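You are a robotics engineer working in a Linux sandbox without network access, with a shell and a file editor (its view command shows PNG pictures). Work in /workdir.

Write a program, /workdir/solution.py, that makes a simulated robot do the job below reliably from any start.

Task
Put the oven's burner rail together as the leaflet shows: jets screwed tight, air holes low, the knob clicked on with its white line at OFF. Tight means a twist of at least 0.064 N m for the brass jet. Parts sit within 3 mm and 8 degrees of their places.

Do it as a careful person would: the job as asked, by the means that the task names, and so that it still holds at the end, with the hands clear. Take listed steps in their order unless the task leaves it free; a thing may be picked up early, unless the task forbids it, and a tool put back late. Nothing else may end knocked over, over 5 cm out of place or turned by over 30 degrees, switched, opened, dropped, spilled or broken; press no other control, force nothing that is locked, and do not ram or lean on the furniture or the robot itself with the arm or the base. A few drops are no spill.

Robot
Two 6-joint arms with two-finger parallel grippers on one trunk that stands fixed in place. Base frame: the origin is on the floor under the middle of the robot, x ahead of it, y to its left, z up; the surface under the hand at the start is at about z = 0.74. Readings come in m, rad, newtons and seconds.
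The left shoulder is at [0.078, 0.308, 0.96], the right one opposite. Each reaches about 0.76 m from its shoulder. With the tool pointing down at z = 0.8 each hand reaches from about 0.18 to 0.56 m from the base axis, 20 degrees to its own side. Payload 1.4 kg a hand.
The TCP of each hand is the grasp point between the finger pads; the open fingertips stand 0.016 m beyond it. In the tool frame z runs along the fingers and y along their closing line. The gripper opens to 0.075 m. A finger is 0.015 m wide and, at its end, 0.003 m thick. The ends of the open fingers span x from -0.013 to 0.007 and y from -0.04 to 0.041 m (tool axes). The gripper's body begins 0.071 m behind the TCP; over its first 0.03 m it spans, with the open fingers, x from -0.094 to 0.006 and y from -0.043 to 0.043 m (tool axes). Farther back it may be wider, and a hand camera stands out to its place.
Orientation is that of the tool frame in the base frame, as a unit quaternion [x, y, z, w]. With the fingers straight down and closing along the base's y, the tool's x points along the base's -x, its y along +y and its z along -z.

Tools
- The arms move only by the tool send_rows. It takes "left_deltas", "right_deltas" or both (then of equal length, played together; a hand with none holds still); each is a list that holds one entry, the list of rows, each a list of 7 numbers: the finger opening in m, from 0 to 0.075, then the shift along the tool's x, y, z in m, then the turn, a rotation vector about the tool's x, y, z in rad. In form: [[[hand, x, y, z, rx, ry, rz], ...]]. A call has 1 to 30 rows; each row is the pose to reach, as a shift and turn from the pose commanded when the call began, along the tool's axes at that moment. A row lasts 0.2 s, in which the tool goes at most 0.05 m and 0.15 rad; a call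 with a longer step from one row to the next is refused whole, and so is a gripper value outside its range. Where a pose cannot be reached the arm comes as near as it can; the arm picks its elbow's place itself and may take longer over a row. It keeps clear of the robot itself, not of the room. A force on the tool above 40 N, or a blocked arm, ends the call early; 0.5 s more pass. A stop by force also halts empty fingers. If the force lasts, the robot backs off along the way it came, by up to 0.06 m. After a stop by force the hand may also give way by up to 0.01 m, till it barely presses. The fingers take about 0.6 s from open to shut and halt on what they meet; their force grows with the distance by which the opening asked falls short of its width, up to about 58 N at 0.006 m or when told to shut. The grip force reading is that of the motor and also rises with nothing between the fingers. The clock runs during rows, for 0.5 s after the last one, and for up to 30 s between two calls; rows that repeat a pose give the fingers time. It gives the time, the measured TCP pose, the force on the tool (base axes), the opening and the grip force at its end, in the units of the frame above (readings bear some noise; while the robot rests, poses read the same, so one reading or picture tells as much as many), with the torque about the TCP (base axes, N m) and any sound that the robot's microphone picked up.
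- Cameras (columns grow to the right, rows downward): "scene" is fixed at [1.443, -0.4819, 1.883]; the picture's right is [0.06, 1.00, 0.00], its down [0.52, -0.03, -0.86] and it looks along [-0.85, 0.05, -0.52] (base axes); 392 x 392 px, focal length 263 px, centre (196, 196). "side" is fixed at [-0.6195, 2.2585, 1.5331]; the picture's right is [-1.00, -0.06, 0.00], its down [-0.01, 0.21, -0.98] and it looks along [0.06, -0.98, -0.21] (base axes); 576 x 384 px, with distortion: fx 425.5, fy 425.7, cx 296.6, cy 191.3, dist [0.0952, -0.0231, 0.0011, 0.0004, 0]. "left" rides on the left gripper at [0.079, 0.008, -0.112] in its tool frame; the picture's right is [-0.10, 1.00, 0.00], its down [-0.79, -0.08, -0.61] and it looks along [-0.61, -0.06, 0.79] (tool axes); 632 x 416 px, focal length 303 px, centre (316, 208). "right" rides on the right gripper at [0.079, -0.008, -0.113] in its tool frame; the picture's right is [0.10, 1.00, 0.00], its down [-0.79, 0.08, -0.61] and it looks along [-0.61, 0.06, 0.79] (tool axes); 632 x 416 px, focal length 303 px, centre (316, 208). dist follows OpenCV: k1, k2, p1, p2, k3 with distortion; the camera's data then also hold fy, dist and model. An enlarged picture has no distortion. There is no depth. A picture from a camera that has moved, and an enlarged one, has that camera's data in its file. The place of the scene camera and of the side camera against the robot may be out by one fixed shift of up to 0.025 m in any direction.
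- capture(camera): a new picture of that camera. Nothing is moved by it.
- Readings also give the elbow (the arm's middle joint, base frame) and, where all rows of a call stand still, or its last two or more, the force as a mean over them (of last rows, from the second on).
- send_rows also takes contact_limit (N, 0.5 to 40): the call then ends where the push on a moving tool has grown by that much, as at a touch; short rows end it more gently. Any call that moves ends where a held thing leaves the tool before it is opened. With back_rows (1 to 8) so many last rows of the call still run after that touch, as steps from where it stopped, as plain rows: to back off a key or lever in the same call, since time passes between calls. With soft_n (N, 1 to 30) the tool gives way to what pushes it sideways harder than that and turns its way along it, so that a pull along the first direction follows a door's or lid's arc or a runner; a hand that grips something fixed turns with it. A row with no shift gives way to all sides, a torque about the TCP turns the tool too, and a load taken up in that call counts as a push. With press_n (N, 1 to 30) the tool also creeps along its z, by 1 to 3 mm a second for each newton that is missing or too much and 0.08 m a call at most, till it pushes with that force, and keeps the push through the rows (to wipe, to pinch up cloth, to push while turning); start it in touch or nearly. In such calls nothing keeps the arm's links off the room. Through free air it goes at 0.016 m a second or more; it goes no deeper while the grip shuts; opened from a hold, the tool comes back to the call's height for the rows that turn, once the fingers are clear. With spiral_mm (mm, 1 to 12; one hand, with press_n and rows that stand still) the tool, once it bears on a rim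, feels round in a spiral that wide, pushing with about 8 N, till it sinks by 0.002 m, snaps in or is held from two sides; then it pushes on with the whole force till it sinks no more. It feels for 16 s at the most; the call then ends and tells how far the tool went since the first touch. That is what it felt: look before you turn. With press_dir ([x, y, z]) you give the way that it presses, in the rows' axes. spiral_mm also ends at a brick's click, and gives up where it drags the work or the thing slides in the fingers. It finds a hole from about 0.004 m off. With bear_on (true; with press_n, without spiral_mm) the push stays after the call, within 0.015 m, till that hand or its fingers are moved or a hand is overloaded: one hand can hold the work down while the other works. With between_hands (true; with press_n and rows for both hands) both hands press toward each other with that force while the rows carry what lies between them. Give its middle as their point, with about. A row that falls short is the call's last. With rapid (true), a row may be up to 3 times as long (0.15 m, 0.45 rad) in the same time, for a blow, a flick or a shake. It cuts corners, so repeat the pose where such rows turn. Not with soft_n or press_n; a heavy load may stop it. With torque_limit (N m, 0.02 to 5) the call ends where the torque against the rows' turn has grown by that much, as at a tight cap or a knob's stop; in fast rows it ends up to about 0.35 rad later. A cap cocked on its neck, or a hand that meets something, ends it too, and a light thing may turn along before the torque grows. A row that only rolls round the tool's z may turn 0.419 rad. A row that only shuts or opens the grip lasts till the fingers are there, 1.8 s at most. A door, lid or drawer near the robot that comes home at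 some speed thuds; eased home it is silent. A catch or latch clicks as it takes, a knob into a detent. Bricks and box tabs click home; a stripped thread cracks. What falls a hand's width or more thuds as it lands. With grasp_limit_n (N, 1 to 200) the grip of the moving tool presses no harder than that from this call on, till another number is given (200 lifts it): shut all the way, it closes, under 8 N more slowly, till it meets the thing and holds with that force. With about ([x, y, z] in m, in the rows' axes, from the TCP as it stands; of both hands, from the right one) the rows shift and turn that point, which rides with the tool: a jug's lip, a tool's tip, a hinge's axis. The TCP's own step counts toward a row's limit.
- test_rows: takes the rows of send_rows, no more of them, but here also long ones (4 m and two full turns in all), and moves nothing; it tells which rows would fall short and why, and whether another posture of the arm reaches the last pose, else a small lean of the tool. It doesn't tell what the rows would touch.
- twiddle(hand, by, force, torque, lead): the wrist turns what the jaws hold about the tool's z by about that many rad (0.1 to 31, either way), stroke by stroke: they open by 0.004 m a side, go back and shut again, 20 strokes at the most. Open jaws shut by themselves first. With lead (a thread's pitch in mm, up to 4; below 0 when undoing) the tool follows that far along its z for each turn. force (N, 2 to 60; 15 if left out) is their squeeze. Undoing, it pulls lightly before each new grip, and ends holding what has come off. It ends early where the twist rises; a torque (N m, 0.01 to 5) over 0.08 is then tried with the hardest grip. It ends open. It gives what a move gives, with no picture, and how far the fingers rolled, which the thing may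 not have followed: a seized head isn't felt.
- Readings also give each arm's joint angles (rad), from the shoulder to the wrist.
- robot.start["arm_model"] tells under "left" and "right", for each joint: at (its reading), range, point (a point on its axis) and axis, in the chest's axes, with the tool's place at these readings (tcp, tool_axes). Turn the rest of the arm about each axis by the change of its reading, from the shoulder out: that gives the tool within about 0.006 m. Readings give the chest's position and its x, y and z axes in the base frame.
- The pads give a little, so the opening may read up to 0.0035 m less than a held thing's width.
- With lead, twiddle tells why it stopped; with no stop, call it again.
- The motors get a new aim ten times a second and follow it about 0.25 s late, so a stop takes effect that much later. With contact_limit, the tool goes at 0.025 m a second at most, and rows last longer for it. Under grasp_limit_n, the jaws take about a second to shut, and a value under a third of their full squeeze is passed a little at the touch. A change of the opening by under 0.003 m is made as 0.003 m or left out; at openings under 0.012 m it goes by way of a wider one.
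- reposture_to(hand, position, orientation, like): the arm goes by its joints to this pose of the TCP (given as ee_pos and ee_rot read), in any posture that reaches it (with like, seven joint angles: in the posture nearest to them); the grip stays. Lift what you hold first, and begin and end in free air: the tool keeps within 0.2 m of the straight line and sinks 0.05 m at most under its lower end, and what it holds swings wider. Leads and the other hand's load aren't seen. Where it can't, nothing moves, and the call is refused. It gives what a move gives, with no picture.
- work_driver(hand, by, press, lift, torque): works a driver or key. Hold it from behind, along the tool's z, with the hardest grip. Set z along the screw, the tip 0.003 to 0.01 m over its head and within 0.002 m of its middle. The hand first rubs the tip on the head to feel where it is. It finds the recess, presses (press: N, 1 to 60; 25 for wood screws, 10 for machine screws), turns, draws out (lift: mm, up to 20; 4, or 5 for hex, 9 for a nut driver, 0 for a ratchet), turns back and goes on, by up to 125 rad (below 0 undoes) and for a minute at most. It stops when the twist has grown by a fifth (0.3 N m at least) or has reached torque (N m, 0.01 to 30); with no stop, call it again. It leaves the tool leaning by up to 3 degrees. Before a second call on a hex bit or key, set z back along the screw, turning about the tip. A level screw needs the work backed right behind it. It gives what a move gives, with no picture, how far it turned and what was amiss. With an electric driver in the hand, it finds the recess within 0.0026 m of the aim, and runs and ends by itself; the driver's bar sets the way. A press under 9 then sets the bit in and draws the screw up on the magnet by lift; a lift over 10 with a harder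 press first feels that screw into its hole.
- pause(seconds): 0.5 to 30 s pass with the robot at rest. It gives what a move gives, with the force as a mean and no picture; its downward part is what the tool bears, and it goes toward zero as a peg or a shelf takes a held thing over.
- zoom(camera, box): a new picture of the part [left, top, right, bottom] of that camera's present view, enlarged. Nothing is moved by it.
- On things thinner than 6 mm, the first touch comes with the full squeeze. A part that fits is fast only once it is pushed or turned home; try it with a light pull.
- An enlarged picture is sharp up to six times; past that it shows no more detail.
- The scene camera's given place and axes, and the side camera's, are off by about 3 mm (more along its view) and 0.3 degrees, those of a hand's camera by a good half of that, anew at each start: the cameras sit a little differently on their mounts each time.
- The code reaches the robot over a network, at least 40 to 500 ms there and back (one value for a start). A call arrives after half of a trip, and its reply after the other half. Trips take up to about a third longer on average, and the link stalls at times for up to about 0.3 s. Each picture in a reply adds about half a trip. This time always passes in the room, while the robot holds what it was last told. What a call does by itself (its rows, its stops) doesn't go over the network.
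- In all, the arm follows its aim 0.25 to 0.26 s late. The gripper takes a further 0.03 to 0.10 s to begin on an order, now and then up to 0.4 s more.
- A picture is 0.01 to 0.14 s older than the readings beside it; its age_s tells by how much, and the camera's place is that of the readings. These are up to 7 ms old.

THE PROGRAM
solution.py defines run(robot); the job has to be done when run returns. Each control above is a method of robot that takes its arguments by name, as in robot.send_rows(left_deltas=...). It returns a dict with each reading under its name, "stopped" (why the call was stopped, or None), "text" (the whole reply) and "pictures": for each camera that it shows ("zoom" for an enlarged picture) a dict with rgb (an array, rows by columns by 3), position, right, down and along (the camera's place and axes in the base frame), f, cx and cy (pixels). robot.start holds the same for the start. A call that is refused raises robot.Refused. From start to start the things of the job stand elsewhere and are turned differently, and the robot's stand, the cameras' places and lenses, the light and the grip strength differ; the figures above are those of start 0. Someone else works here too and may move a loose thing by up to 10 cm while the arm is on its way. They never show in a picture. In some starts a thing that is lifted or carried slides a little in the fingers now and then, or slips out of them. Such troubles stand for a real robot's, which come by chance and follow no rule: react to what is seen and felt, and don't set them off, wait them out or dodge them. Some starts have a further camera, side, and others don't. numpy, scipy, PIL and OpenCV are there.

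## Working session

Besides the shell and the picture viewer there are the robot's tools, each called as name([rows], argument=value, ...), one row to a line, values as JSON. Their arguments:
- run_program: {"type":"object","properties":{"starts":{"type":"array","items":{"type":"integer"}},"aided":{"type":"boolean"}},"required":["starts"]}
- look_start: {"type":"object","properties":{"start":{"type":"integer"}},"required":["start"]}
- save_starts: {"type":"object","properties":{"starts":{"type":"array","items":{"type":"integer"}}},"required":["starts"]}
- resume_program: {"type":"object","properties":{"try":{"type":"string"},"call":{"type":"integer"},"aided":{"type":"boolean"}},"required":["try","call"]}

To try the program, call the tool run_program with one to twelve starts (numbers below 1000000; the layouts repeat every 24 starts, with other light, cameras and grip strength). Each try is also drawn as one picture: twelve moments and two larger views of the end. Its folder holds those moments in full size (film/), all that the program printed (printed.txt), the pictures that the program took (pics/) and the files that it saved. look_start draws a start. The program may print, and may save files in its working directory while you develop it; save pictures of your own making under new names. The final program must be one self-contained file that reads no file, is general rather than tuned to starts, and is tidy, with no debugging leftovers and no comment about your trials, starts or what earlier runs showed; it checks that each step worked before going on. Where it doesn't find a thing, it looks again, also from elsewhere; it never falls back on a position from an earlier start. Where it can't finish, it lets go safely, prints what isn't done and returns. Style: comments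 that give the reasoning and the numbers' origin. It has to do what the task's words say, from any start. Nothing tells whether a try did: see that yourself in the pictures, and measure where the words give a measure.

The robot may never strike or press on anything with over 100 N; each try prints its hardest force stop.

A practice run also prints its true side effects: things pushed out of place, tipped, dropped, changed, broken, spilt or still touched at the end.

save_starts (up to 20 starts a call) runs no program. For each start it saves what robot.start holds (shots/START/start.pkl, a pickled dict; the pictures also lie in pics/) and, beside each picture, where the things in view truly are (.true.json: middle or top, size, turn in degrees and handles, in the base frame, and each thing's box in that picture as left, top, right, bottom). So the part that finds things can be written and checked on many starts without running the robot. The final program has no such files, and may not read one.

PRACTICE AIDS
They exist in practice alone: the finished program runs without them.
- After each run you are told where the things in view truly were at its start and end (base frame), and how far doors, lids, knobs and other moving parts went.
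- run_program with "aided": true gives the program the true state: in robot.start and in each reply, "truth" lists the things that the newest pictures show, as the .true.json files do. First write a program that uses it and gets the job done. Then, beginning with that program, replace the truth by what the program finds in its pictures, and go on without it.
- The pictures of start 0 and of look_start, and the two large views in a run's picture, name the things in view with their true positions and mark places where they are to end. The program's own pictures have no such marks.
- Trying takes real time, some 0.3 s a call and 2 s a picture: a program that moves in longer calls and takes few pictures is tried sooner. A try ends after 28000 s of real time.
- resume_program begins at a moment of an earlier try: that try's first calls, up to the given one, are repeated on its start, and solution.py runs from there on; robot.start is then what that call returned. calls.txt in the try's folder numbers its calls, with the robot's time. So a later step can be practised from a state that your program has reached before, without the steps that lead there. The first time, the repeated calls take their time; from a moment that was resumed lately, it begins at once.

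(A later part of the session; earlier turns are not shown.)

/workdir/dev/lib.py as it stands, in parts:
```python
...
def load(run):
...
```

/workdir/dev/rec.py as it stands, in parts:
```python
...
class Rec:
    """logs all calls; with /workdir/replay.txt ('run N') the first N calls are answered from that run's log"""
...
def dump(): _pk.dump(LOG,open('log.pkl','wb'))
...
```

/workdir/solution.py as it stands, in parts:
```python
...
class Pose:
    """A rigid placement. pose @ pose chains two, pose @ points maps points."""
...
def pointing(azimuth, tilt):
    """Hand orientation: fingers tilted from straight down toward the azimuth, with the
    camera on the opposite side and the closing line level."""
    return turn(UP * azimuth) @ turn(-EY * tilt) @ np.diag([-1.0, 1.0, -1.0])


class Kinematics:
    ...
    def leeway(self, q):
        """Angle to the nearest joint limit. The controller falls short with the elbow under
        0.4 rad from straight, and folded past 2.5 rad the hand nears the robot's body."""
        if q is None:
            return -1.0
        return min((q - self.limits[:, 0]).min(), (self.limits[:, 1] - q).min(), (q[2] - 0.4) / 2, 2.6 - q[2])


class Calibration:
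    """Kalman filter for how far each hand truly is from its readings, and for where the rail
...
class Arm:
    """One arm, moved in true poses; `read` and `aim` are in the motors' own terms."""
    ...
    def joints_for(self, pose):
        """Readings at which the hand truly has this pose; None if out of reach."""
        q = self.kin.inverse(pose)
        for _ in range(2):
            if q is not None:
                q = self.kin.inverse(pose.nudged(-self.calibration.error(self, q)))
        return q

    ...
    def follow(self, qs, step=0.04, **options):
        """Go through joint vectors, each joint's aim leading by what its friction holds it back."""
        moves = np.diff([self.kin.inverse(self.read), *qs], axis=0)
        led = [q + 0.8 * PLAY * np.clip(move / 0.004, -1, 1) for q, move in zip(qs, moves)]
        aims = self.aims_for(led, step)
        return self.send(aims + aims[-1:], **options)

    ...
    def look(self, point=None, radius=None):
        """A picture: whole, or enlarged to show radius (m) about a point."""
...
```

```bash
cd /workdir; cat dev/rec.py dev/lib.py dev/rep.py dev/mont.py dev/layouts.py; cat dev/e7.py dev/e8.py
```

```text
import pickle as _pk, os as _os
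LOG=[]
class Rec:
    """logs all calls; with /workdir/replay.txt ('run N') the first N calls are answered from that run's log"""
    def __init__(s,robot):
        s._r=robot; s.start=robot.start; s.Refused=robot.Refused; s.old=[]
        if 'arm_model' not in robot.start or _os.path.exists('/workdir/replay.txt'):
            run,n=open('/workdir/replay.txt').read().split()
            L=_pk.load(open('/workdir/runs/'+run+'/log.pkl','rb')); s.start=L[0][2]
            s.old=[l for l in L if l[0] not in('note','start')][:int(n)]
        LOG.append(('start',{},s.start))
    def __getattr__(s,n):
        f=getattr(s._r,n)
        def g(**kw):
            if s.old:
                k,kw0,r=s.old.pop(0); assert k==n,('replay differs',ncalls(),k,n); kw=kw0
                if not s.old: print('--- live from call',ncalls()+1)
            else: r=f(**kw)
            LOG.append((n,kw,r)); return r
        return g
def note(*a): LOG.append(('note',a,None))
def ncalls(): return sum(1 for l in LOG if l[0] not in('note','start'))
def dump(): _pk.dump(LOG,open('log.pkl','wb'))
np.set_printoptions(linewidth=200,suppress=True,precision=1)
def show(e): return '%s mm %s deg'%(e[:3]*1e3,np.degrees(e[3:]))
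import pickle,sys,glob
for f in sorted(glob.glob('/workdir/src/[a-c]_*.py')): exec(compile(open(f).read(),f,'exec'))
np.set_printoptions(linewidth=200,suppress=True,precision=1)
def mkview(pic,last,side,err=None):
    hand=Pose(last[side+'_ee_pos'],Rotation.from_quat(last[side+'_ee_rot']).as_matrix())
    eye=Pose(pic['position'],Rotation.from_matrix(np.array([pic['right'],pic['down'],pic['along']]).T).as_matrix())
    if err is not None:
        h2=hand@err; eye=h2@hand.inv()@eye; hand=h2
    v=View(pic,eye,hand,last[side+'_opening']); v.side=side; v.q=np.array(last[side+'_joint angles'])[[0,1,3,4,5,6]]; v.pic=pic; v.last=last
    return v
def load(run):
    L=pickle.load(open(run+'/log.pkl','rb')); out=[];tag=None;last=L[0][2];T={}
    for k,a,r in L:
        if k=='note':
            if a[0]!='cmd': tag=a
            continue
        for t in r.get('truth',[]): T[(t['name'],tuple(t['centre']))]=t
        if 'left_ee_pos' in r: last=r
        if k in('capture','zoom') and a['camera'] in('left','right'):
            out.append((tag,k,mkview(r['pictures']['zoom' if k=='zoom' else a['camera']],last,a['camera'])))
    return out,list(T.values())
def draw(view,items,txt='',crop=None):
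    im=view.rgb[...,::-1].copy()
    for shape,pose in items:
        for p in view.outline(shape,pose,[(s,q) for s,q in items if q is not pose],spacing=5)[1]: cv2.circle(im,(int(p[0]*8),int(p[1]*8)),5,(0,255,0),-1,cv2.LINE_AA,3)
    if crop is not None:
        im=cv2.getRectSubPix(im,(crop[1],crop[1]),tuple(map(float,view.pixels(crop[0]))))
    im=im[::-1,::-1].copy(); cv2.putText(im,txt,(3,14),0,.5,(255,255,0),1); return im
def sheet(ims,cols,scale=1,out='/tmp/m1.png'):
    ims=[cv2.resize(i,None,fx=scale,fy=scale,interpolation=cv2.INTER_AREA) for i in ims]
    h=max(i.shape[0] for i in ims);w=max(i.shape[1] for i in ims);M=np.zeros((-(-len(ims)//cols)*h,cols*w,3),np.uint8)
    for k,i in enumerate(ims): M[k//cols*h:k//cols*h+i.shape[0],k%cols*w:k%cols*w+i.shape[1]]=i
    cv2.imwrite(out,M)
def calib(maker,free,data,spread,rounds=6,reach=1.5*MM):
    """data: list of [views,pose]"""
    import inspect
    par={k:v.default for k,v in inspect.signature(maker).parameters.items()}; par0=dict(par)
    for it in range(rounds):
        sh=maker(**par);H=np.eye(len(free))/2**2;g=np.array([(par0[k]-par[k])/2**2 for k in free]);ms=[]
        for d in data:
            views,pose=d[:2]
            F=fit(views,sh,pose,spread,reach);pose=F.pose;ms.append(F.match)
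            if len(d)==2: d[1]=pose
            A=[];b=[];w=[]
            for v in views:
                size=v.pixel_size(pose@sh.mid);step=7*size;eye=pose.inv()@v.eye.p
                P,T=sh.edges(eye,step);u=v.pixels(pose@P);run=v.pixels(pose@(P+T*size))-u;keep=v.open_to(pose@P,[(sh,pose)])&(np.linalg.norm(run,axis=1)>.2)
                n=unit(run)[:,::-1]*(1,-1)
                cols=[((v.pixels(pose.nudged(e)@P)-u)*n).sum(1)/1e-5 for e in 1e-5*np.eye(6)]
                for k in free:
                    for dd in(1e-4,-1e-4):
                        P2=maker(**{**par,k:par[k]+dd}).edges(eye,step)[0]
                        if len(P2)==len(P): break
                    cols.append(((v.pixels(pose@P2)-u)*n).sum(1)/dd)
                if not keep.any(): continue
                W=int(max(3,reach*(1-it/rounds)/size));off,h=v.find_edges(u[keep],n[keep],W)
                A.append(np.array(cols).T[keep]);b.append(off);w.append(h**2/(h**2+.06**2)/(1+(off/max(1,W/2))**2)**2)
            if not A: continue
            A=np.concatenate(A);b=np.concatenate(b);w=np.concatenate(w)
            N=A.T*w@A;r=A.T*w@b;N[:6,:6]+=np.linalg.inv(spread)*4
            Kk=N[6:,:6]@np.linalg.inv(N[:6,:6]);H+=N[6:,6:]-Kk@N[:6,6:];g+=r[6:]-Kk@r[:6]
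        dx=np.linalg.solve(H,g)
        for k,x in zip(free,dx): par[k]+=x
    print('match',np.round(np.percentile(ms,[0,25,50,100]),2).tolist(),', '.join('%s=%.2f(%.2f)'%(k,par[k],s) for k,s in zip(free,np.sqrt(np.diag(np.linalg.inv(H))))))
    return maker(**par)
import pickle,sys,numpy as np
L=[l for l in pickle.load(open(sys.argv[1]+'/log.pkl','rb')) if l[0] not in('note','start')]
a,b=int(sys.argv[2]),int(sys.argv[3])
for i in range(a,min(b,len(L))+1):
    k,kw,r=L[i-1]
    if k in('zoom','capture'): print(i,k); continue
    s=kw.get('hand') or ('left' if 'left_deltas' in kw else 'right')
    o={x:v for x,v in kw.items() if 'deltas' not in x}
    if s+'_deltas' in kw: o['n']=len(kw[s+'_deltas'][0]); o['g']=round(kw[s+'_deltas'][0][-1][0],4)
    print(i,k,s,o,'t',r.get('time'),np.round(np.array(r[s+'_ee_pos'])*1e3,1).tolist(),'F',r[s+'_contact_force'],'T',r[s+'_torque'],'op',r[s+'_opening'],r[s+'_gripper_force'],r['stopped'],[l for l in r['text'].split('\n') if l and not l.startswith(('left_','right_','chest','time'))])
import sys,cv2,numpy as np
# usage: mont.py out cols scale rot files...
out,cols,scale,rot=sys.argv[1],int(sys.argv[2]),float(sys.argv[3]),int(sys.argv[4])
ims=[]
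for f in sys.argv[5:]:
    im=cv2.imread(f)
    if rot: im=im[::-1,::-1].copy()
    im=cv2.resize(im,None,fx=scale,fy=scale,interpolation=cv2.INTER_AREA if scale<1 else cv2.INTER_CUBIC)
    cv2.putText(im,f.split('/')[-1][:-4],(3,12),0,0.4,(0,255,0),1)
    ims.append(im)
h=max(i.shape[0] for i in ims);w=max(i.shape[1] for i in ims)
rows=(len(ims)+cols-1)//cols
M=np.zeros((rows*h,cols*w,3),np.uint8)
for k,i in enumerate(ims): M[k//cols*h:k//cols*h+i.shape[0],k%cols*w:k%cols*w+i.shape[1]]=i
cv2.imwrite(out,M)
import json,glob,pickle,sys
for s in range(24):
    th={}
    for f in glob.glob(f'shots/{s}/pics/*.true.json'):
        for t in json.load(open(f))['things']:
            th[(t['name'],tuple(t.get('centre',t.get('top'))))]=t
    d=pickle.load(open(f'shots/{s}/start.pkl','rb'))
    print(s,'L',d['left_ee_pos'][:2],'R',d['right_ee_pos'][:2],list(d['pictures']))
    o=''
    for k in sorted(th):
        t=th[k]
        if any(w in k[0] for w in['burner','jet','mixer','knob','leaflet']):
            o+=' %s(%.3f,%.3f,y%d%s)'%(''.join(w[:2] for w in k[0].split()),k[1][0],k[1][1],t['yaw'],',t%d'%t['tilt'] if t['tilt'] not in (0,) and 'jet' not in k[0] or ('jet' in k[0] and t['tilt']!=90) else '')
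    print('   ',o)
def lying(c,a): return Pose(np.r_[c[:2],TABLE+9*MM]-level(a)*.011,turn(UP*a)@turn(EY*np.pi/2))
def goto(A,pose):
    q=A.joints_for(pose); assert A.kin.leeway(q)>0.02,(pose.p,q); A.follow([q])
def see_rail(A,cal,guess,views=None,others=(),radius=.03):
    views=views or [A.look()]
    p=search(views[0],RAIL,[guess.nudged(np.r_[0,0,0,0,0,a*DEG]) for a in((-6,-3,0,3,6) if radius>.02 else (0,))],radius,2*MM,others)[0]
    p=fit(views[:1],RAIL,p,spread_of(15,3),6*MM if radius>.02 else 3*MM,others).pose
    F=fit(views,RAIL,p,spread_of(15,3),1.5*MM,others)
    print('rail match %.2f n %d off'%(F.match,F.count),show(F.pose.minus(guess)),'sd',np.sqrt(np.diag(F.cov))[:3]*1e3)
    return F
def see(A,shape,G,radius=.015,spread=spread_of(np.array([10,10,3]),1.5),others=()):
    v=A.look(G[0]@shape.mid,shape.size+radius)
    Fs=[fit([v],shape,p,spread,2*MM,others) for p in search(v,shape,G,radius,.6*MM,others)[:3]]
    F=max(Fs,key=lambda F:F.match); print(shape.name,'match %.2f'%F.match,F.pose@shape.mid*1e3,'axis',F.pose.R[:,2].round(2).tolist()); return F
def prelude(robot):
    cal=Calibration(); L=Arm(robot,'left',cal); Rr=Arm(robot,'right',cal)
    goto(Rr,Pose([.27,-.35,.96],pointing(0,0)))
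    g=Pose([.450,.215,TABLE],turn(UP*-91*DEG))
    for p,az,t in(([.42,.26,.95],0,.15),([.38,.32,.92],-.7,.5),([.46,.22,.90],-.3,0)):
        goto(L,Pose(p,pointing(az,t))); cal.observe(L,see_rail(L,cal,g)); g=cal.rail
    return cal,L,Rr
def run(robot):
    robot=Rec(robot)
    try: main(robot)
    finally: dump()
def main(robot):
    cal,L,Rr=prelude(robot)
    # jet at (0.285,0.301) yaw 137 ; (0.292,0.411) yaw 71 ; (0.278,0.146) yaw -69
    c=np.array([.347,.393,.749])
    goto(L,Pose(c+[0.02,0,.12],pointing(0,.1)))
    F=see(L,JET,[lying(c,a) for a in np.arange(0,360,10)*DEG],.02)
    a=heading(F.pose.R[:,2]); c=F.pose@JET.mid; jet=lying(c,a); print('heading',a/DEG)
    tip=np.array([1.2,0,16])*MM
    best=None
    for t1,t2,az in((40,-35,a+np.pi),(-30,45,a),(-35,42,a)):
        R=pointing(az,t1*DEG); hand=Pose(jet@[3*MM,0,7*MM]-R@tip,R)
        print(t1,L.kin.leeway(L.joints_for(hand)),L.kin.leeway(L.joints_for(hand.shifted(UP*.06))))
        if best is None and min(L.kin.leeway(L.joints_for(hand.shifted(UP*h))) for h in(0,.06))>.05: best=t1,t2,az,R
    t1,t2,az,R=best
    L.grip=.04
    goto(L,Pose(c+[0,0,.12],pointing(az,t1*DEG*.5)))
    hand=Pose(jet@[3*MM,0,7*MM]-R@tip,R)
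    goto(L,hand.shifted(UP*.05)); L.settle(hand.shifted(UP*.035)); print(show(L.pose.minus(hand.shifted(UP*.035))))
    F=see(L,JET,[jet],.01); jet=F.pose; a2=heading(jet.R[:,2]); R=turn(UP*wrap(a2-a))@R
    hand=Pose(jet@[0,0,7*MM]-UP*3*MM-R@tip,R)
    L.settle(hand,.012); print(show(L.pose.minus(hand)))
    L.set_grip(0,20); print('opening',L.opening)
    held=L.pose.inv()@jet
    L.follow(L.straight(hand.shifted(UP*.05))); print('opening',L.opening)
    F=see(L,JET,[L.pose@held],.005,spread_of(2,3)); print('in hand',show((L.pose.inv()@F.pose).minus(held))); held=L.pose.inv()@F.pose
    spot=np.array([.37,.385,TABLE])
    for az2 in sorted(np.arange(-120,121,15)*DEG,key=lambda x:abs(wrap(x-az))):
        R=pointing(az2,t2*DEG); j=Pose((0,0,0),R)@held; lean=np.arccos(j.R[2,2]); hand=Pose(spot+UP*9*MM*np.sin(lean)-j.p,R)
        if min(L.kin.leeway(L.joints_for(hand.shifted(UP*h))) for h in(0,.05))>.05: break
    print('place az',az2/DEG,'lean',lean/DEG)
    goto(L,hand.shifted(UP*.05)); L.settle(hand.shifted(UP*.02)); L.shake(L.straight(hand.shifted(-UP*2*MM),.01)); print('down',show(L.pose.minus(hand)))
    L.look(spot,.03)
    L.set_grip(.04); L.look(spot,.03); L.follow(L.straight(hand.shifted(UP*.05)))
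    R=pointing(-.3,0); hand=Pose(spot+UP*.019,R)
    goto(L,hand.shifted(UP*.06)); L.settle(hand.shifted(UP*.03))
    F=see(L,JET,[Pose(spot)],.015); jet=F.pose
    hand=Pose(jet.p+UP*.020,R); L.settle(hand,.012); print(show(L.pose.minus(hand)))
    L.set_grip(0,20); print('opening',L.opening); held=L.pose.inv()@jet
    L.follow(L.straight(hand.shifted(UP*.10)))
    assert L.opening>.01
    stud=cal.rail@STUDS[0]; R=pointing(0.3,0)
    goto(L,Pose(stud+UP*.09,R))
    goal=Pose(stud+UP*.042,R); L.settle(goal)
    for i in range(3):
        v0=L.look(stud,.12); v1=L.look(stud+UP*.02,.03)
        Fj=fit([v1],JET,search(v1,JET,[L.pose@held],.012,.5*MM)[0],spread_of(4,2),1.5*MM); held=L.pose.inv()@Fj.pose; h2=L.pose.inv()@Fj.pose
        print('jet match %.2f'%Fj.match,'held',h2.p*1e3,h2.R[:,2].round(3).tolist(),'sd',np.sqrt(np.diag(Fj.cov))[:3]*1e3)
        Fr=see_rail(L,cal,cal.rail,[v0,v1],[(JET,Fj.pose)],.01)
        off=Fr.pose@STUDS[0]+UP*(STUD_LENGTH+(5*MM if i<1 else 3*MM))-Fj.pose.p
        print('off',off*1e3,'tilt',np.degrees(np.cross(Fj.pose.R[:,2],Fr.pose.R[:,2])))
        if i==2: break
        L.settle(L.pose.swung(np.cross(L.pose.R[:,2],-Fr.pose.R[:,2]),Fj.pose.p).shifted(off))
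    print('CALL',ncalls())
    z0=L.pose
    L.shake(L.straight(L.pose.shifted(off-UP*8*MM),.003),fade=True); print('after push',show(L.pose.minus(z0)),L.force)
    L.look(stud+UP*.015,.025)

    def truth():
        r=robot.zoom(camera='left',box=[211,280,421,416]); t=[t for t in r['truth'] if 'jet' in t['name'] and t['centre'][0]>.45]
        return [(x['centre'],x['yaw'],x.get('tilt')) for x in t]
    print(truth())
    base=L.pose; c=base@np.array([0,0,0.]); az=.3
    def roll(a0,a1,dz0,dz1):
        n=int(abs(a1-a0)/.3)+1
        P=[base.swung(UP*(a0+(a1-a0)*k/n),c).shifted(UP*(dz0+(dz1-dz0)*k/n)) for k in range(1,n+1)]
        qs=[L.joints_for(p) for p in P]
        moves=np.diff([L.kin.inverse(L.read),*qs],axis=0)
        aims=[L.kin.forward(q+.8*PLAY*np.clip(m/.004,-1,1))[0] for q,m in zip(qs,moves)]
        aims=L.aims_for([q+.8*PLAY*np.clip(m/.004,-1,1) for q,m in zip(qs,moves)])
        L.send(aims+aims[-1:])
        print('  roll %.2f'%a1,show(L.pose.minus(P[-1])),'Tz',L.reply['left_torque'],'op',L.opening,L.reply['stopped'],[l for l in L.reply['text'].split('\n') if 'heard' in l])
    lo,hi=-1.7,1.0
    roll(0,lo,0,-.001); print(truth()); z=-.001
    for i in range(8):
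        L.set_grip(.036); roll(lo,hi,z,z); L.set_grip(0,20); print(truth())
        roll(hi,lo,z,z-.0005); z-=.0005; print(truth())
def run(robot):
    robot=Rec(robot)
    try: main(robot)
    finally: dump()
def main(robot):
    cal=Calibration(); L=Arm(robot,'left',cal); Rr=Arm(robot,'right',cal)
    rng=np.random.default_rng(0)
    Rr.follow([Rr.joints_for(Pose([.27,-.35,.96],pointing(0,0)))])
    for p,az,t in(([.33,.42,.9],0,0),([.52,.42,.9],0.2,.3),([.62,.5,.88],.3,.65)):
        P=Pose(p,pointing(az,t)); q0=L.joints_for(P); L.follow([q0])
        d=3*PLAY*(1,1,-1,1,1,1); Q=[]
        for s in(1,-1,1,-1):
            a=L.aims_for([q0+s*d*k for k in(0,.5,1,1,1)]); L.send(a); Q.append(L.kin.inverse(L.read))
        Q=np.array(Q); play=(2*np.abs(d)-np.abs(np.diff(Q,axis=0)).mean(0))/2
        print(p,'play',play*1e3,'mid',(Q.mean(0)-q0)*1e3)
        note('play',play,q0)
        E=[]
        for k in range(5):
            g=P.shifted(rng.normal(size=3)*.004); L.shake(L.straight(g)); E.append(L.kin.inverse(L.read)-L.kin.inverse(g)); E[-1]=np.r_[E[-1],L.read.p-g.p]
        print('   dither mean',np.mean(E,0)*1e3,'sd',np.std(E,0,ddof=1)*1e3)
```

View /workdir/start0/pics/000_scene.png

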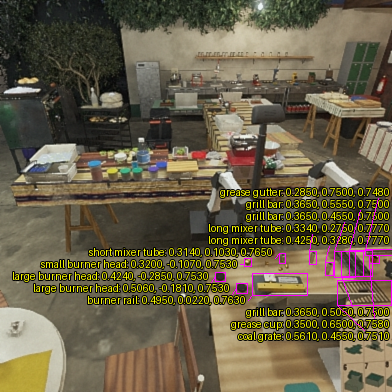

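```bash
cd /workdir; ls runs/010_start5 runs/010_start5/pics runs/019_start14 shots/0 shots/0/pics; cat dev/e5.py; python3 -c "
import json;d=json.load(open('shots/0/pics/000_scene.true.json'));print(json.dumps(d)[:3000])"
```

```text
runs/010_start5:
calls.txt
film
film.png
log.pkl
pics
printed.txt
solution.py

runs/010_start5/pics:
000_left.json
000_left.png
000_right.json
000_right.png
000_scene.json
000_scene.png
000_side.json
000_side.png
005_left.json
005_left.png
007_left.json
007_left.png
009_left.json
009_left.png
012_left.json
012_left.png
015_right.json
015_right.png
018_right.json
018_right.png
020_right.json
020_right.png
023_right.json
023_right.png
027_left.json
027_left.png
029_left.json
029_left.png
031_left.json
031_left.png
034_left.json
034_left.png
036_left.json
036_left.png
039_left.json
039_left.png
041_left.json
041_left.png
043_left.json
043_left.png
046_left.json
046_left.png
048_left.json
048_left.png
052_left.json
052_left.png
053_zoom.json
053_zoom.png
055_left.json
055_left.png
056_zoom.json
056_zoom.png
059_left.json
059_left.png
060_zoom.json
060_zoom.png
062_left.json
062_left.png
063_zoom.json
063_zoom.png
066_left.json
066_left.png
067_zoom.json
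067_zoom.png
069_left.json
069_left.png
070_zoom.json
070_zoom.png
074_right.json
074_right.png
076_right.json
076_right.png
079_right.json
079_right.png
081_right.json
081_right.png
084_right.json
084_right.png
087_right.json
087_right.png
088_zoom.json
088_zoom.png
091_right.json
091_right.png
092_zoom.json
092_zoom.png
094_right.json
094_right.png
095_zoom.json
095_zoom.png
098_right.json
098_right.png
099_zoom.json
099_zoom.png

runs/019_start14:
calls.txt
film
film.png
log.pkl
pics
printed.txt
solution.py

shots/0:
pics
start.pkl

shots/0/pics:
000_left.json
000_left.png
000_left.true.json
000_right.json
000_right.png
000_right.true.json
000_scene.json
000_scene.png
000_scene.true.json
000_side.json
000_side.png
000_side.true.json
def lying(c,a): return Pose(np.r_[c[:2],TABLE+9*MM]-level(a)*.011,turn(UP*a)@turn(EY*np.pi/2))
def goto(A,pose):
    q=A.joints_for(pose); assert A.kin.leeway(q)>0.02,(pose.p,q); A.follow([q])
def see_rail(A,cal,guess,views=None,others=(),radius=.03):
    views=views or [A.look()]
    p=search(views[0],RAIL,[guess.nudged(np.r_[0,0,0,0,0,a*DEG]) for a in((-6,-3,0,3,6) if radius>.02 else (0,))],radius,2*MM,others)[0]
    p=fit(views[:1],RAIL,p,spread_of(15,3),6*MM if radius>.02 else 3*MM,others).pose
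    F=fit(views,RAIL,p,spread_of(15,3),1.5*MM,others)
    print('rail match %.2f n %d off'%(F.match,F.count),show(F.pose.minus(guess)),'sd',np.sqrt(np.diag(F.cov))[:3]*1e3)
    return F
def see(A,shape,G,radius=.015,spread=spread_of(np.array([10,10,3]),1.5),others=()):
    v=A.look(G[0]@shape.mid,shape.size+radius)
    Fs=[fit([v],shape,p,spread,2*MM,others) for p in search(v,shape,G,radius,.6*MM,others)[:3]]
    F=max(Fs,key=lambda F:F.match); print(shape.name,'match %.2f'%F.match,F.pose@shape.mid*1e3,'axis',F.pose.R[:,2].round(2).tolist()); return F
def prelude(robot):
    cal=Calibration(); L=Arm(robot,'left',cal); Rr=Arm(robot,'right',cal)
    goto(Rr,Pose([.27,-.35,.96],pointing(0,0)))
    g=Pose([.450,.215,TABLE],turn(UP*-91*DEG))
    for p,az,t in(([.42,.26,.95],0,.15),([.38,.32,.92],-.7,.5),([.46,.22,.90],-.3,0)):
        goto(L,Pose(p,pointing(az,t))); cal.observe(L,see_rail(L,cal,g)); g=cal.rail
    return cal,L,Rr
def run(robot):
    robot=Rec(robot)
    try: main(robot)
    finally: dump()
def main(robot):
    cal,L,Rr=prelude(robot)
    # jet at (0.285,0.301) yaw 137 ; (0.292,0.411) yaw 71 ; (0.278,0.146) yaw -69
    c=np.array([.347,.393,.749])
    goto(L,Pose(c+[0.02,0,.12],pointing(0,.1)))
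    F=see(L,JET,[lying(c,a) for a in np.arange(0,360,10)*DEG],.02)
    a=heading(F.pose.R[:,2]); c=F.pose@JET.mid; jet=lying(c,a); print('heading',a/DEG)
    tip=np.array([1.2,0,16])*MM
    best=None
    for t1,t2,az in((40,-35,a+np.pi),(-30,45,a),(-35,42,a)):
        R=pointing(az,t1*DEG); hand=Pose(jet@[3*MM,0,7*MM]-R@tip,R)
        print(t1,L.kin.leeway(L.joints_for(hand)),L.kin.leeway(L.joints_for(hand.shifted(UP*.06))))
        if best is None and min(L.kin.leeway(L.joints_for(hand.shifted(UP*h))) for h in(0,.06))>.05: best=t1,t2,az,R
    t1,t2,az,R=best
    L.grip=.04
    goto(L,Pose(c+[0,0,.12],pointing(az,t1*DEG*.5)))
    hand=Pose(jet@[3*MM,0,7*MM]-R@tip,R)
    goto(L,hand.shifted(UP*.05)); L.settle(hand.shifted(UP*.035)); print(show(L.pose.minus(hand.shifted(UP*.035))))
    F=see(L,JET,[jet],.01); jet=F.pose; a2=heading(jet.R[:,2]); R=turn(UP*wrap(a2-a))@R
    hand=Pose(jet@[0,0,7*MM]-UP*3*MM-R@tip,R)
    L.settle(hand,.012); print(show(L.pose.minus(hand)))
    L.set_grip(0,20); print('opening',L.opening)
    held=L.pose.inv()@jet
    L.follow(L.straight(hand.shifted(UP*.05))); print('opening',L.opening)
    F=see(L,JET,[L.pose@held],.005,spread_of(2,3)); print('in hand',show((L.pose.inv()@F.pose).minus(held))); held=L.pose.inv()@F.pose
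    spot=np.array([.37,.385,TABLE])
    for az2 in sorted(np.arange(-120,121,15)*DEG,key=lambda x:abs(wrap(x-az))):
        R=pointing(az2,t2*DEG); j=Pose((0,0,0),R)@held; lean=np.arccos(j.R[2,2]); hand=Pose(spot+UP*9*MM*np.sin(lean)-j.p,R)
        if min(L.kin.leeway(L.joints_for(hand.shifted(UP*h))) for h in(0,.05))>.05: break
    print('place az',az2/DEG,'lean',lean/DEG)
    goto(L,hand.shifted(UP*.05)); L.settle(hand.shifted(UP*.02)); L.shake(L.straight(hand.shifted(-UP*2*MM),.01)); print('down',show(L.pose.minus(hand)))
    L.look(spot,.03)
    L.set_grip(.04); L.look(spot,.03); L.follow(L.straight(hand.shifted(UP*.05)))
    R=pointing(-.3,0); hand=Pose(spot+UP*.019,R)
    goto(L,hand.shifted(UP*.06)); L.settle(hand.shifted(UP*.03))
    F=see(L,JET,[Pose(spot)],.015); jet=F.pose
    hand=Pose(jet.p+UP*.020,R); L.settle(hand,.012); print(show(L.pose.minus(hand)))
    L.set_grip(0,20); print('opening',L.opening); held=L.pose.inv()@jet
    L.follow(L.straight(hand.shifted(UP*.10)))
    assert L.opening>.01
    stud=cal.rail@STUDS[0]; R=pointing(0.3,0)
    goto(L,Pose(stud+UP*.09,R))
    goal=Pose(stud+UP*.042,R); L.settle(goal)
    for i in range(3):
        v0=L.look(stud,.12); v1=L.look(stud+UP*.02,.03)
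        Fj=fit([v1],JET,search(v1,JET,[L.pose@held],.012,.5*MM)[0],spread_of(4,2),1.5*MM); held=L.pose.inv()@Fj.pose; h2=L.pose.inv()@Fj.pose
        print('jet match %.2f'%Fj.match,'held',h2.p*1e3,h2.R[:,2].round(3).tolist(),'sd',np.sqrt(np.diag(Fj.cov))[:3]*1e3)
        Fr=see_rail(L,cal,cal.rail,[v0,v1],[(JET,Fj.pose)],.01)
        off=Fr.pose@STUDS[0]+UP*(STUD_LENGTH+(5*MM if i<1 else 3*MM))-Fj.pose.p
        print('off',off*1e3,'tilt',np.degrees(np.cross(Fj.pose.R[:,2],Fr.pose.R[:,2])))
        if i==2: break
        L.settle(L.pose.swung(np.cross(L.pose.R[:,2],-Fr.pose.R[:,2]),Fj.pose.p).shifted(off))
    print('CALL',ncalls())
    z0=L.pose
    L.shake(L.straight(L.pose.shifted(off-UP*8*MM),.003),fade=True); print('after push',show(L.pose.minus(z0)),L.force)
    L.look(stud+UP*.015,.025)
    for i in range(1):
        r=robot.twiddle(hand='left',by=6.3,force=15,torque=0.08,lead=1.25); L.take(r); print([l for l in r['text'].split('\n') if not l.startswith(('left_','right_','chest'))],show(L.pose.minus(z0)))
        L.look(stud+UP*.015,.03)
{"time_s": 0.0, "things": [{"name": "burner rail", "centre": [0.495, 0.022, 0.763], "size": [0.271, 0.13, 0.047], "yaw": -95.0, "tilt": 0, "foot_top_z": [0.74, 0.787], "box": [252, 273, 307, 295]}, {"name": "long mixer tube", "centre": [0.425, 0.328, 0.777], "size": [0.025, 0.025, 0.075], "yaw": -103.0, "tilt": 0, "foot_top_z": [0.74, 0.815], "box": [325, 262, 333, 275]}, {"name": "large burner head", "centre": [0.506, -0.181, 0.753], "size": [0.056, 0.056, 0.026], "yaw": -34.0, "tilt": 0, "foot_top_z": [0.74, 0.766], "box": [236, 283, 247, 293]}, {"name": "short mixer tube", "centre": [0.314, 0.103, 0.765], "size": [0.025, 0.025, 0.05], "yaw": 172.0, "tilt": 0, "foot_top_z": [0.74, 0.79], "box": [279, 253, 285, 263]}, {"name": "small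 burner head", "centre": [0.32, -0.107, 0.753], "size": [0.042, 0.042, 0.026], "yaw": -139.0, "tilt": 0, "foot_top_z": [0.74, 0.766], "box": [244, 258, 251, 266]}, {"name": "long mixer tube", "centre": [0.334, 0.275, 0.777], "size": [0.025, 0.025, 0.075], "yaw": 107.0, "tilt": 0, "foot_top_z": [0.74, 0.815], "box": [309, 251, 316, 264]}, {"name": "large burner head", "centre": [0.424, -0.285, 0.753], "size": [0.056, 0.056, 0.026], "yaw": 118.0, "tilt": 0, "foot_top_z": [0.74, 0.766], "box": [215, 272, 225, 281]}, {"name": "brass jet", "centre": [0.387, 0.069, 0.749], "size": [0.018, 0.018, 0.022], "yaw": -63.0, "tilt": 90, "foot_top_z": [0.74, 0.758]}, {"name": "brass jet", "centre": [0.334, 0.005, 0.749], "size": [0.018, 0.018, 0.022], "yaw": 71.0, "tilt": 90, "foot_top_z": [0.74, 0.758]}, {"name": "brass jet", "centre": [0.369, 0.113, 0.749], "size": [0.018, 0.018, 0.022], "yaw": 5.0, "tilt": 90, "foot_top_z": [0.74, 0.758]}, {"name": "grill bar", "centre": [0.365, 0.455, 0.75], "size": [0.02, 0.19, 0.021], "yaw": -90.0, "tilt": 0, "foot_top_z": [0.74, 0.761], "box": [334, 251, 355, 277]}, {"name": "grill bar", "centre": [0.365, 0.505, 0.75], "size": [0.02, 0.19, 0.021], "yaw": -90.0, "tilt": 0, "foot_top_z": [0.74, 0.761], "box": [341, 251, 363, 276]}, {"name": "grill bar", "centre": [0.365, 0.555, 0.75], "size": [0.02, 0.19, 0.021], "yaw": -90.0, "tilt": 0, "foot_top_z": [0.74, 0.761], "box": [349, 250, 372, 276]}, {"name": "grease cup", "centre": [0.35, 0.65, 0.758], "size": [0.04, 0.039, 0.035], "yaw": -90.0, "tilt": 0, "foot_top_z": [0.74, 0.775], "box": [369, 255, 379, 263]}, {"name": "coal grate", "centre": [0.561, 0.455, 0.751], "size": [0.208, 0.142, 0.023], "yaw": -90.0, "tilt": 0, "foot_top_z": [0.74, 0.763], "box": [337, 280, 391, 305]}, {"name": "grease gutter",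 "centre": [0.285, 0.75, 0.748], "size": [0.21, 0.024, 0.016], "yaw": -90.0, "tilt": 0, "foot_top_z": [0.74, 0.756], "box": [365, 249, 392, 255]}]}
```

```bash
cd /workdir; python3 dev/mont.py /tmp/m1.png 3 0.8 1 runs/010_start5/pics/{005,007,009}_left.png runs/010_start5/pics/{015,018,020}_right.png runs/010_start21/pics/{005,007,009}_left.png; python3 dev/layouts.py | cut -c1-330 | head -50
```

```text
0 L [0.2879, 0.4268] R [0.3486, -0.1868] ['scene', 'right', 'left', 'side']
     brje(0.334,0.005,y71) brje(0.369,0.113,y5) brje(0.387,0.069,y-63) bura(0.495,0.022,y-95) labuhe(0.424,-0.285,y118) labuhe(0.506,-0.181,y-34) lomitu(0.334,0.275,y107) lomitu(0.425,0.328,y-103) shmitu(0.314,0.103,y172) smbuhe(0.320,-0.107,y-139)
1 L [0.3292, 0.2206] R [0.3176, -0.0947] ['scene', 'right', 'left', 'side']
     brje(0.339,0.146,y172) brje(0.391,0.174,y-94) brje(0.391,0.312,y-109) bura(0.536,0.100,y-88) gakn(0.391,0.106,y-103) labuhe(0.362,-0.050,y6) labuhe(0.502,-0.123,y69) le(0.745,0.096,y-94) lomitu(0.302,0.367,y57) lomitu(0.595,0.324,y-77) shmitu(0.411,0.258,y165) smbuhe(0.370,0.039,y-16)
2 L [0.2852, 0.2761] R [0.268, -0.0351] ['scene', 'right', 'left', 'side']
     brje(0.291,0.287,y46) brje(0.292,0.342,y-95) brje(0.357,0.393,y46) bura(0.517,0.227,y94) gakn(0.342,0.173,y-155) labuhe(0.290,0.089,y145) labuhe(0.358,-0.028,y-64) le(0.709,0.200,y-91) lomitu(0.299,0.429,y148) lomitu(0.396,0.255,y-140) shmitu(0.280,0.488,y53) smbuhe(0.482,0.006,y94)
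3 L [0.2869, 0.1701] R [0.3082, -0.1254] ['scene', 'right', 'left', 'side']
     brje(0.274,0.169,y150) brje(0.292,0.223,y-121) brje(0.309,0.058,y127) bura(0.490,0.123,y-91) gakn(0.381,0.071,y-152) labuhe(0.273,-0.064,y-46) labuhe(0.335,-0.164,y-58) le(0.683,0.209,y-94) lomitu(0.375,0.266,y24) lomitu(0.493,0.310,y11) shmitu(0.289,0.305,y70) smbuhe(0.372,0.171,y-41)
4 L [0.3222, 0.2283] R [0.2677, -0.0295] ['scene', 'right', 'left', 'side']
     brje(0.360,0.237,y-67) brje(0.444,0.305,y-96) brje(0.453,0.208,y3) bura(0.553,0.229,y-92) gakn(0.374,0.130,y-98) labuhe(0.460,-0.073,y-77) labuhe(0.596,0.022,y64) lomitu(0.383,0.444,y-75) lomitu(0.400,0.330,y-70) shmitu(0.458,0.404,y-165) smbuhe(0.361,0.035,y176)
5 L [0.297, 0.1518] R [0.3135, -0.1066] ['scene', 'right', 'left', 'side']
     brje(0.234,0.171,y-97) brje(0.300,0.211,y-157) brje(0.353,0.066,y78) bura(0.472,0.124,y-88) gakn(0.226,-0.093,y-75) labuhe(0.310,-0.149,y152) labuhe(0.490,-0.087,y90) le(0.666,0.178,y-91) lomitu(0.285,0.270,y107) lomitu(0.486,0.401,y-58) shmitu(0.353,0.346,y169) smbuhe(0.340,-0.066,y-19)
6 L [0.2652, 0.4569] R [0.3116, -0.1321] ['scene', 'right', 'left', 'side']
     brje(0.351,-0.005,y-97) brje(0.378,0.040,y-166) brje(0.433,-0.027,y-152) bura(0.553,0.085,y-91) gakn(0.329,-0.149,y129) labuhe(0.380,0.235,y-130) labuhe(0.454,-0.129,y150) lomitu(0.409,0.375,y156) lomitu(0.524,0.318,y119) shmitu(0.395,0.139,y-15) smbuhe(0.592,-0.161,y-30)
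7 L [0.3047, 0.2523] R [0.2689, -0.0242] ['scene', 'right', 'left', 'side']
     brje(0.443,0.402,y-122) brje(0.490,0.498,y-119) brje(0.503,0.180,y-59) bura(0.625,0.267,y-91) gakn(0.385,0.099,y-92) labuhe(0.473,0.097,y18) labuhe(0.594,-0.018,y87) lomitu(0.399,0.240,y11) lomitu(0.500,0.278,y152) shmitu(0.395,0.470,y-46) smbuhe(0.407,-0.011,y119)
8 L [0.2401, 0.4865] R [0.3131, -0.1101] ['scene', 'right', 'left', 'side']
     brje(0.254,0.230,y-132) brje(0.377,0.207,y109) brje(0.379,0.304,y94) bura(0.501,0.158,y-97) gakn(0.384,-0.033,y-59) labuhe(0.333,0.137,y121) labuhe(0.498,-0.091,y-141) lomitu(0.346,0.546,y156) lomitu(0.385,0.475,y-72) shmitu(0.312,0.214,y29) smbuhe(0.379,-0.131,y56)
9 L [0.2877, 0.4217] R [0.3124, -0.2411] ['scene', 'right', 'left', 'side']
     brje(0.297,-0.018,y-121) brje(0.297,0.210,y66) brje(0.314,0.121,y124) bura(0.465,0.111,y-67) gakn(0.367,-0.091,y6) labuhe(0.296,-0.139,y109) labuhe(0.433,-0.230,y-16) lomitu(0.424,0.383,y-174) lomitu(0.543,0.336,y-19) shmitu(0.318,0.283,y14) smbuhe(0.340,-0.237,y52)
10 L [0.345, 0.1897] R [0.2658, -0.0659] ['scene', 'right', 'left', 'side']
     brje(0.419,0.144,y-92) brje(0.422,0.266,y-119) brje(0.424,0.218,y-157) bura(0.530,0.130,y-90) gakn(0.392,0.069,y165) labuhe(0.356,-0.100,y54) labuhe(0.424,-0.202,y-108) le(0.764,0.120,y-91) lomitu(0.319,0.340,y-18) lomitu(0.629,0.135,y60) shmitu(0.376,0.349,y109) smbuhe(0.353,0.154,y132)
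11 L [0.2993, 0.2603] R [0.3203, -0.09] ['scene', 'right', 'left', 'side']
     brje(0.278,0.146,y-69) brje(0.285,0.301,y137) brje(0.292,0.411,y71) bura(0.429,0.154,y-88) gakn(0.308,0.094,y-80) labuhe(0.258,0.023,y173) labuhe(0.416,-0.074,y-104) le(0.667,0.202,y-90) lomitu(0.290,0.354,y4) lomitu(0.535,0.191,y-39) shmitu(0.279,0.194,y-139) smbuhe(0.275,-0.088,y-24)
12 L [0.2791, 0.1855] R [0.2667, -0.0594] ['scene', 'right', 'left', 'side']
     brje(0.303,0.330,y110) brje(0.346,0.208,y-151) brje(0.347,0.095,y89) bura(0.491,0.230,y-94) gakn(0.273,0.117,y12) labuhe(0.311,-0.008,y-93) labuhe(0.509,-0.154,y4) lomitu(0.297,0.396,y50) lomitu(0.401,0.489,y-141) shmitu(0.330,0.151,y77) smbuhe(0.385,-0.095,y31)
13 L [0.3489, 0.186] R [0.3195, -0.0906] ['scene', 'right', 'left', 'side']
     brje(0.325,0.209,y58) brje(0.406,0.328,y-1) brje(0.420,0.238,y-169) bura(0.561,0.132,y-85) gakn(0.353,0.141,y-176) labuhe(0.414,-0.053,y-10) labuhe(0.498,-0.112,y1) le(0.759,0.180,y-90) lomitu(0.375,0.458,y-14) lomitu(0.514,0.392,y-172) shmitu(0.360,0.267,y45) smbuhe(0.386,0.078,y-116)
14 L [0.2789, 0.1826] R [0.2695, -0.0322] ['scene', 'right', 'left', 'side']
     brje(0.302,0.242,y-7) brje(0.347,0.393,y-2) brje(0.349,0.226,y-136) bura(0.450,0.215,y-91) gakn(0.247,0.137,y-61) labuhe(0.279,-0.063,y-166) labuhe(0.484,-0.061,y62) le(0.651,0.200,y-88) lomitu(0.225,0.279,y-70) lomitu(0.397,0.456,y-22) shmitu(0.340,0.141,y-93) smbuhe(0.317,-0.156,y19)
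15 L [0.2751, 0.4407] R [0.2774, -0.1852] ['scene', 'right', 'left', 'side']
     brje(0.424,0.073,y89) brje(0.448,-0.006,y-151) brje(0.506,0.261,y56) bura(0.562,0.027,y-84) gakn(0.342,-0.108,y-37) labuhe(0.351,-0.003,y-143) labuhe(0.431,-0.128,y-15) lomitu(0.307,0.118,y69) lomitu(0.354,0.263,y-16) shmitu(0.452,0.406,y-29) smbuhe(0.593,-0.198,y78)
16 L [0.2295, 0.5016] R [0.2679, -0.0511] ['scene', 'right', 'left', 'side']
     brje(0.406,0.246,y179) brje(0.440,0.459,y66) brje(0.471,0.214,y18) bura(0.598,0.145,y-91) gakn(0.427,0.066,y-156) labuhe(0.423,-0.071,y120) labuhe(0.633,-0.064,y96) lomitu(0.536,0.427,y-12) lomitu(0.598,0.354,y175) shmitu(0.481,0.379,y78) smbuhe(0.486,0.287,y-84)
17 L [0.3095, 0.2483] R [0.2868, -0.4206] ['scene', 'right', 'left', 'side']
     brje(0.415,0.216,y-130) brje(0.472,0.229,y9) brje(0.489,0.024,y-120,t0) bura(0.609,0.179,y-98) gakn(0.490,0.142,y174) labuhe(0.453,-0.046,y-54) labuhe(0.598,-0.075,y38) lomitu(0.443,0.506,y94) lomitu(0.683,0.426,y93) shmitu(0.558,0.396,y-96) smbuhe(0.377,0.090,y155)
18 L [0.3106, 0.1146] R [0.3189, -0.231] ['scene', 'right', 'left', 'side']
     brje(0.276,0.047,y-39) brje(0.290,0.170,y-40) brje(0.383,-0.034,y-59) bura(0.501,0.023,y-96) gakn(0.308,-0.024,y66) labuhe(0.302,-0.200,y-172) labuhe(0.369,0.088,y104) le(0.708,0.075,y-91) lomitu(0.355,0.337,y144) lomitu(0.367,0.266,y160) shmitu(0.333,0.158,y-8) smbuhe(0.378,-0.299,y170)
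19 L [0.1835, 0.5264] R [0.2682, -0.0257] ['scene', 'right', 'left', 'side']
     brje(0.340,0.251,y126) brje(0.383,0.197,y175) brje(0.426,0.279,y52) bura(0.540,0.251,y-82) gakn(0.349,0.152,y83) labuhe(0.330,0.333,y162) labuhe(0.580,-0.025,y113) lomitu(0.401,0.507,y33) lomitu(0.426,0.457,y158) shmitu(0.583,0.462,y56) smbuhe(0.388,0.066,y69)
20 L [0.3622, 0.2961] R [0.2698, -0.025] ['scene', 'right', 'left', 'side']
     brje(0.409,0.361,y-82) brje(0.428,0.218,y78) brje(0.475,0.374,y-120) bura(0.544,0.191,y-100) gakn(0.402,0.164,y159) labuhe(0.383,0.078,y-161) labuhe(0.463,-0.026,y-131) le(0.764,0.151,y-91) lomitu(0.311,0.154,y64) lomitu(0.527,0.453,y28) shmitu(0.344,0.309,y-25) smbuhe(0.325,-0.070,y80)
21 L [0.2989, 0.1459] R [0.3066, -0.1255] ['scene', 'right', 'left', 'side']
     brje(0.366,0.159,y-154) brje(0.401,0.081,y-39) brje(0.502,0.256,y92) bura(0.507,0.074,y95) gakn(0.292,-0.023,y47) labuhe(0.308,0.062,y140) labuhe(0.369,-0.081,y116) le(0.710,0.113,y-89) lomitu(0.311,0.290,y-19) lomitu(0.404,0.341,y128) shmitu(0.333,0.341,y87) smbuhe(0.572,-0.146,y61)
22 L [0.2856, 0.1713] R [0.253, -0.0948] ['scene', 'right', 'left', 'side']
     brje(0.350,0.136,y169) brje(0.399,0.176,y100) brje(0.446,0.162,y20) bura(0.549,0.167,y-87) gakn(0.418,0.077,y-172) labuhe(0.422,-0.021,y158) labuhe(0.571,-0.085,y50) lomitu(0.378,0.473,y163) lomitu(0.434,0.220,y-95) shmitu(0.405,0.338,y57) smbuhe(0.381,-0.138,y-119)
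23 L [0.3513, 0.2272] R [0.2669, -0.0577] ['scene', 'right', 'left', 'side']
     brje(0.304,0.240,y-20) brje(0.338,0.330,y-139) brje(0.349,0.282,y150) bura(0.488,0.224,y-73) gakn(0.304,0.105,y-3) labuhe(0.296,0.019,y-82) labuhe(0.521,-0.021,y7) le(0.713,0.203,y-91) lomitu(0.276,0.352,y40) lomitu(0.580,0.436,y61) shmitu(0.380,0.492,y-130) smbuhe(0.303,-0.071,y-146)
```

View /tmp/m1.png

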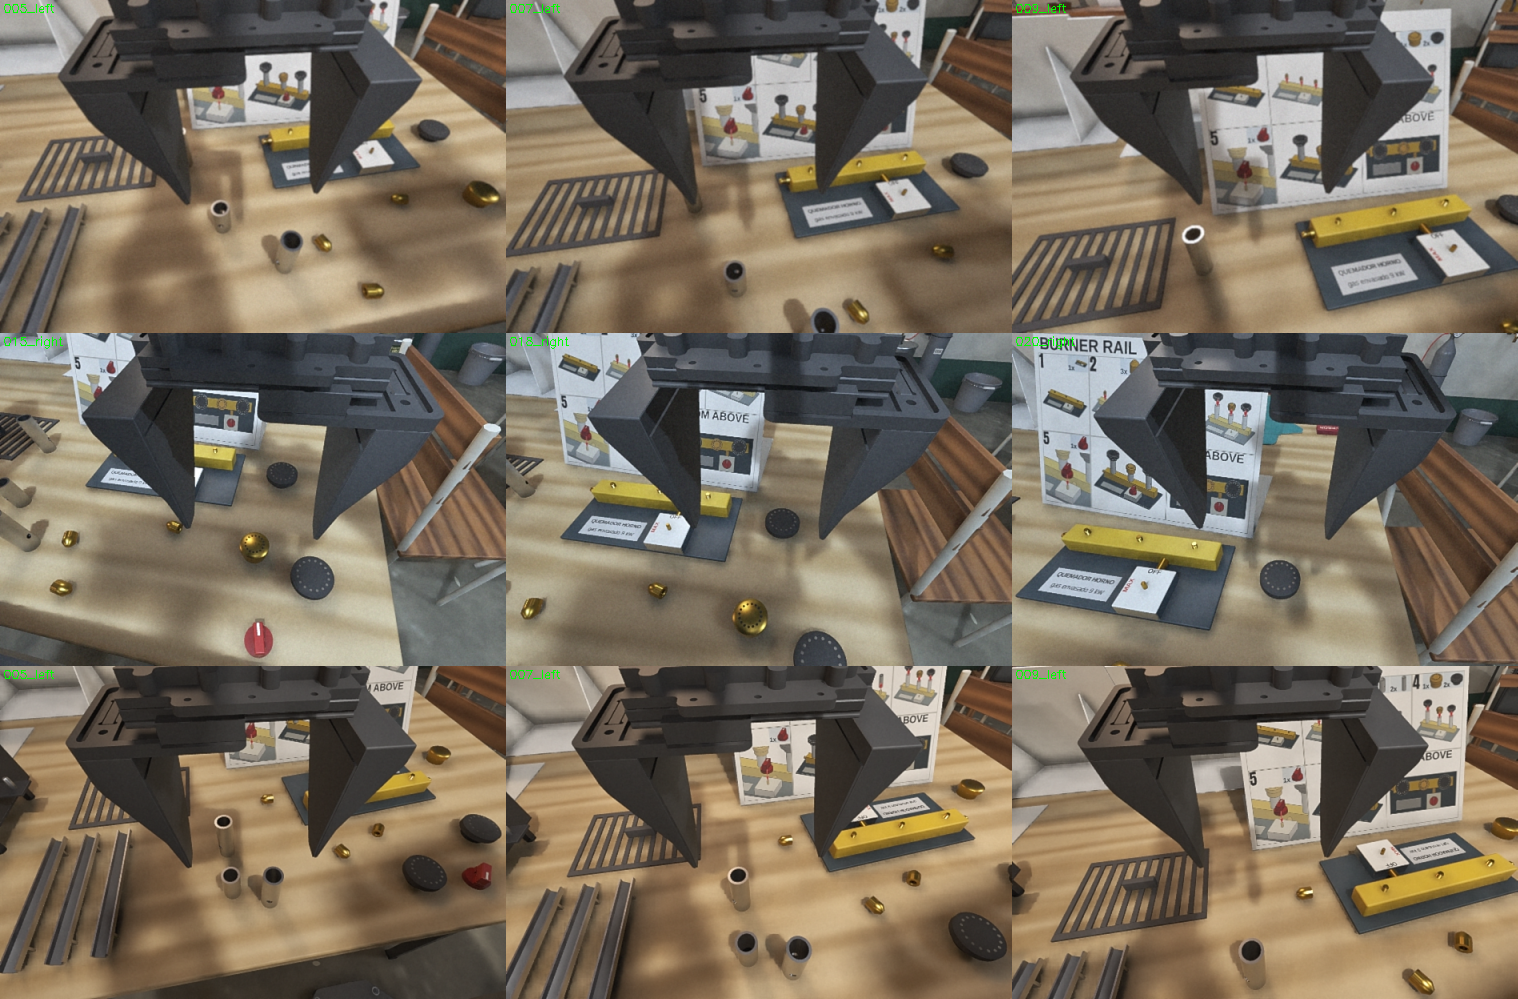

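```bash
cd /workdir; rm -f replay.txt; cat > dev/e9.py <<'E'
def run(robot):
    robot=Rec(robot)
    try: main(robot)
    finally: dump()
def main(robot):
    cal=Calibration(); L=Arm(robot,'left',cal); Rr=Arm(robot,'right',cal)
    def go(A,p,az,t):
        q=A.joints_for(Pose(p,pointing(az,t)))
        if A.kin.leeway(q)<0.03: print('leeway',p,A.kin.leeway(q))
        A.follow(list(np.linspace(A.q,q,8))[1:])
    go(Rr,(.27,-.42,.97),0,0)
    for x,y,t in((.41,.26,.22),(.47,.36,.35),(.34,.33,.1),(.26,.33,0)):
        go(L,(x,y,.96),0,t); L.look()
    go(L,(.23,.5,.97),0,0)
    for x,y,t in((.41,-.05,.22),(.45,-.14,.35),(.34,-.08,.1),(.26,-.08,0)):
        go(Rr,(x,y,.96),.15,t); Rr.look()
    go(Rr,(.27,-.42,.97),0,0)
E
cat src/*.py dev/rec.py dev/e9.py > solution.py; python3 -c "import solution"
```

```text
(no output)
```

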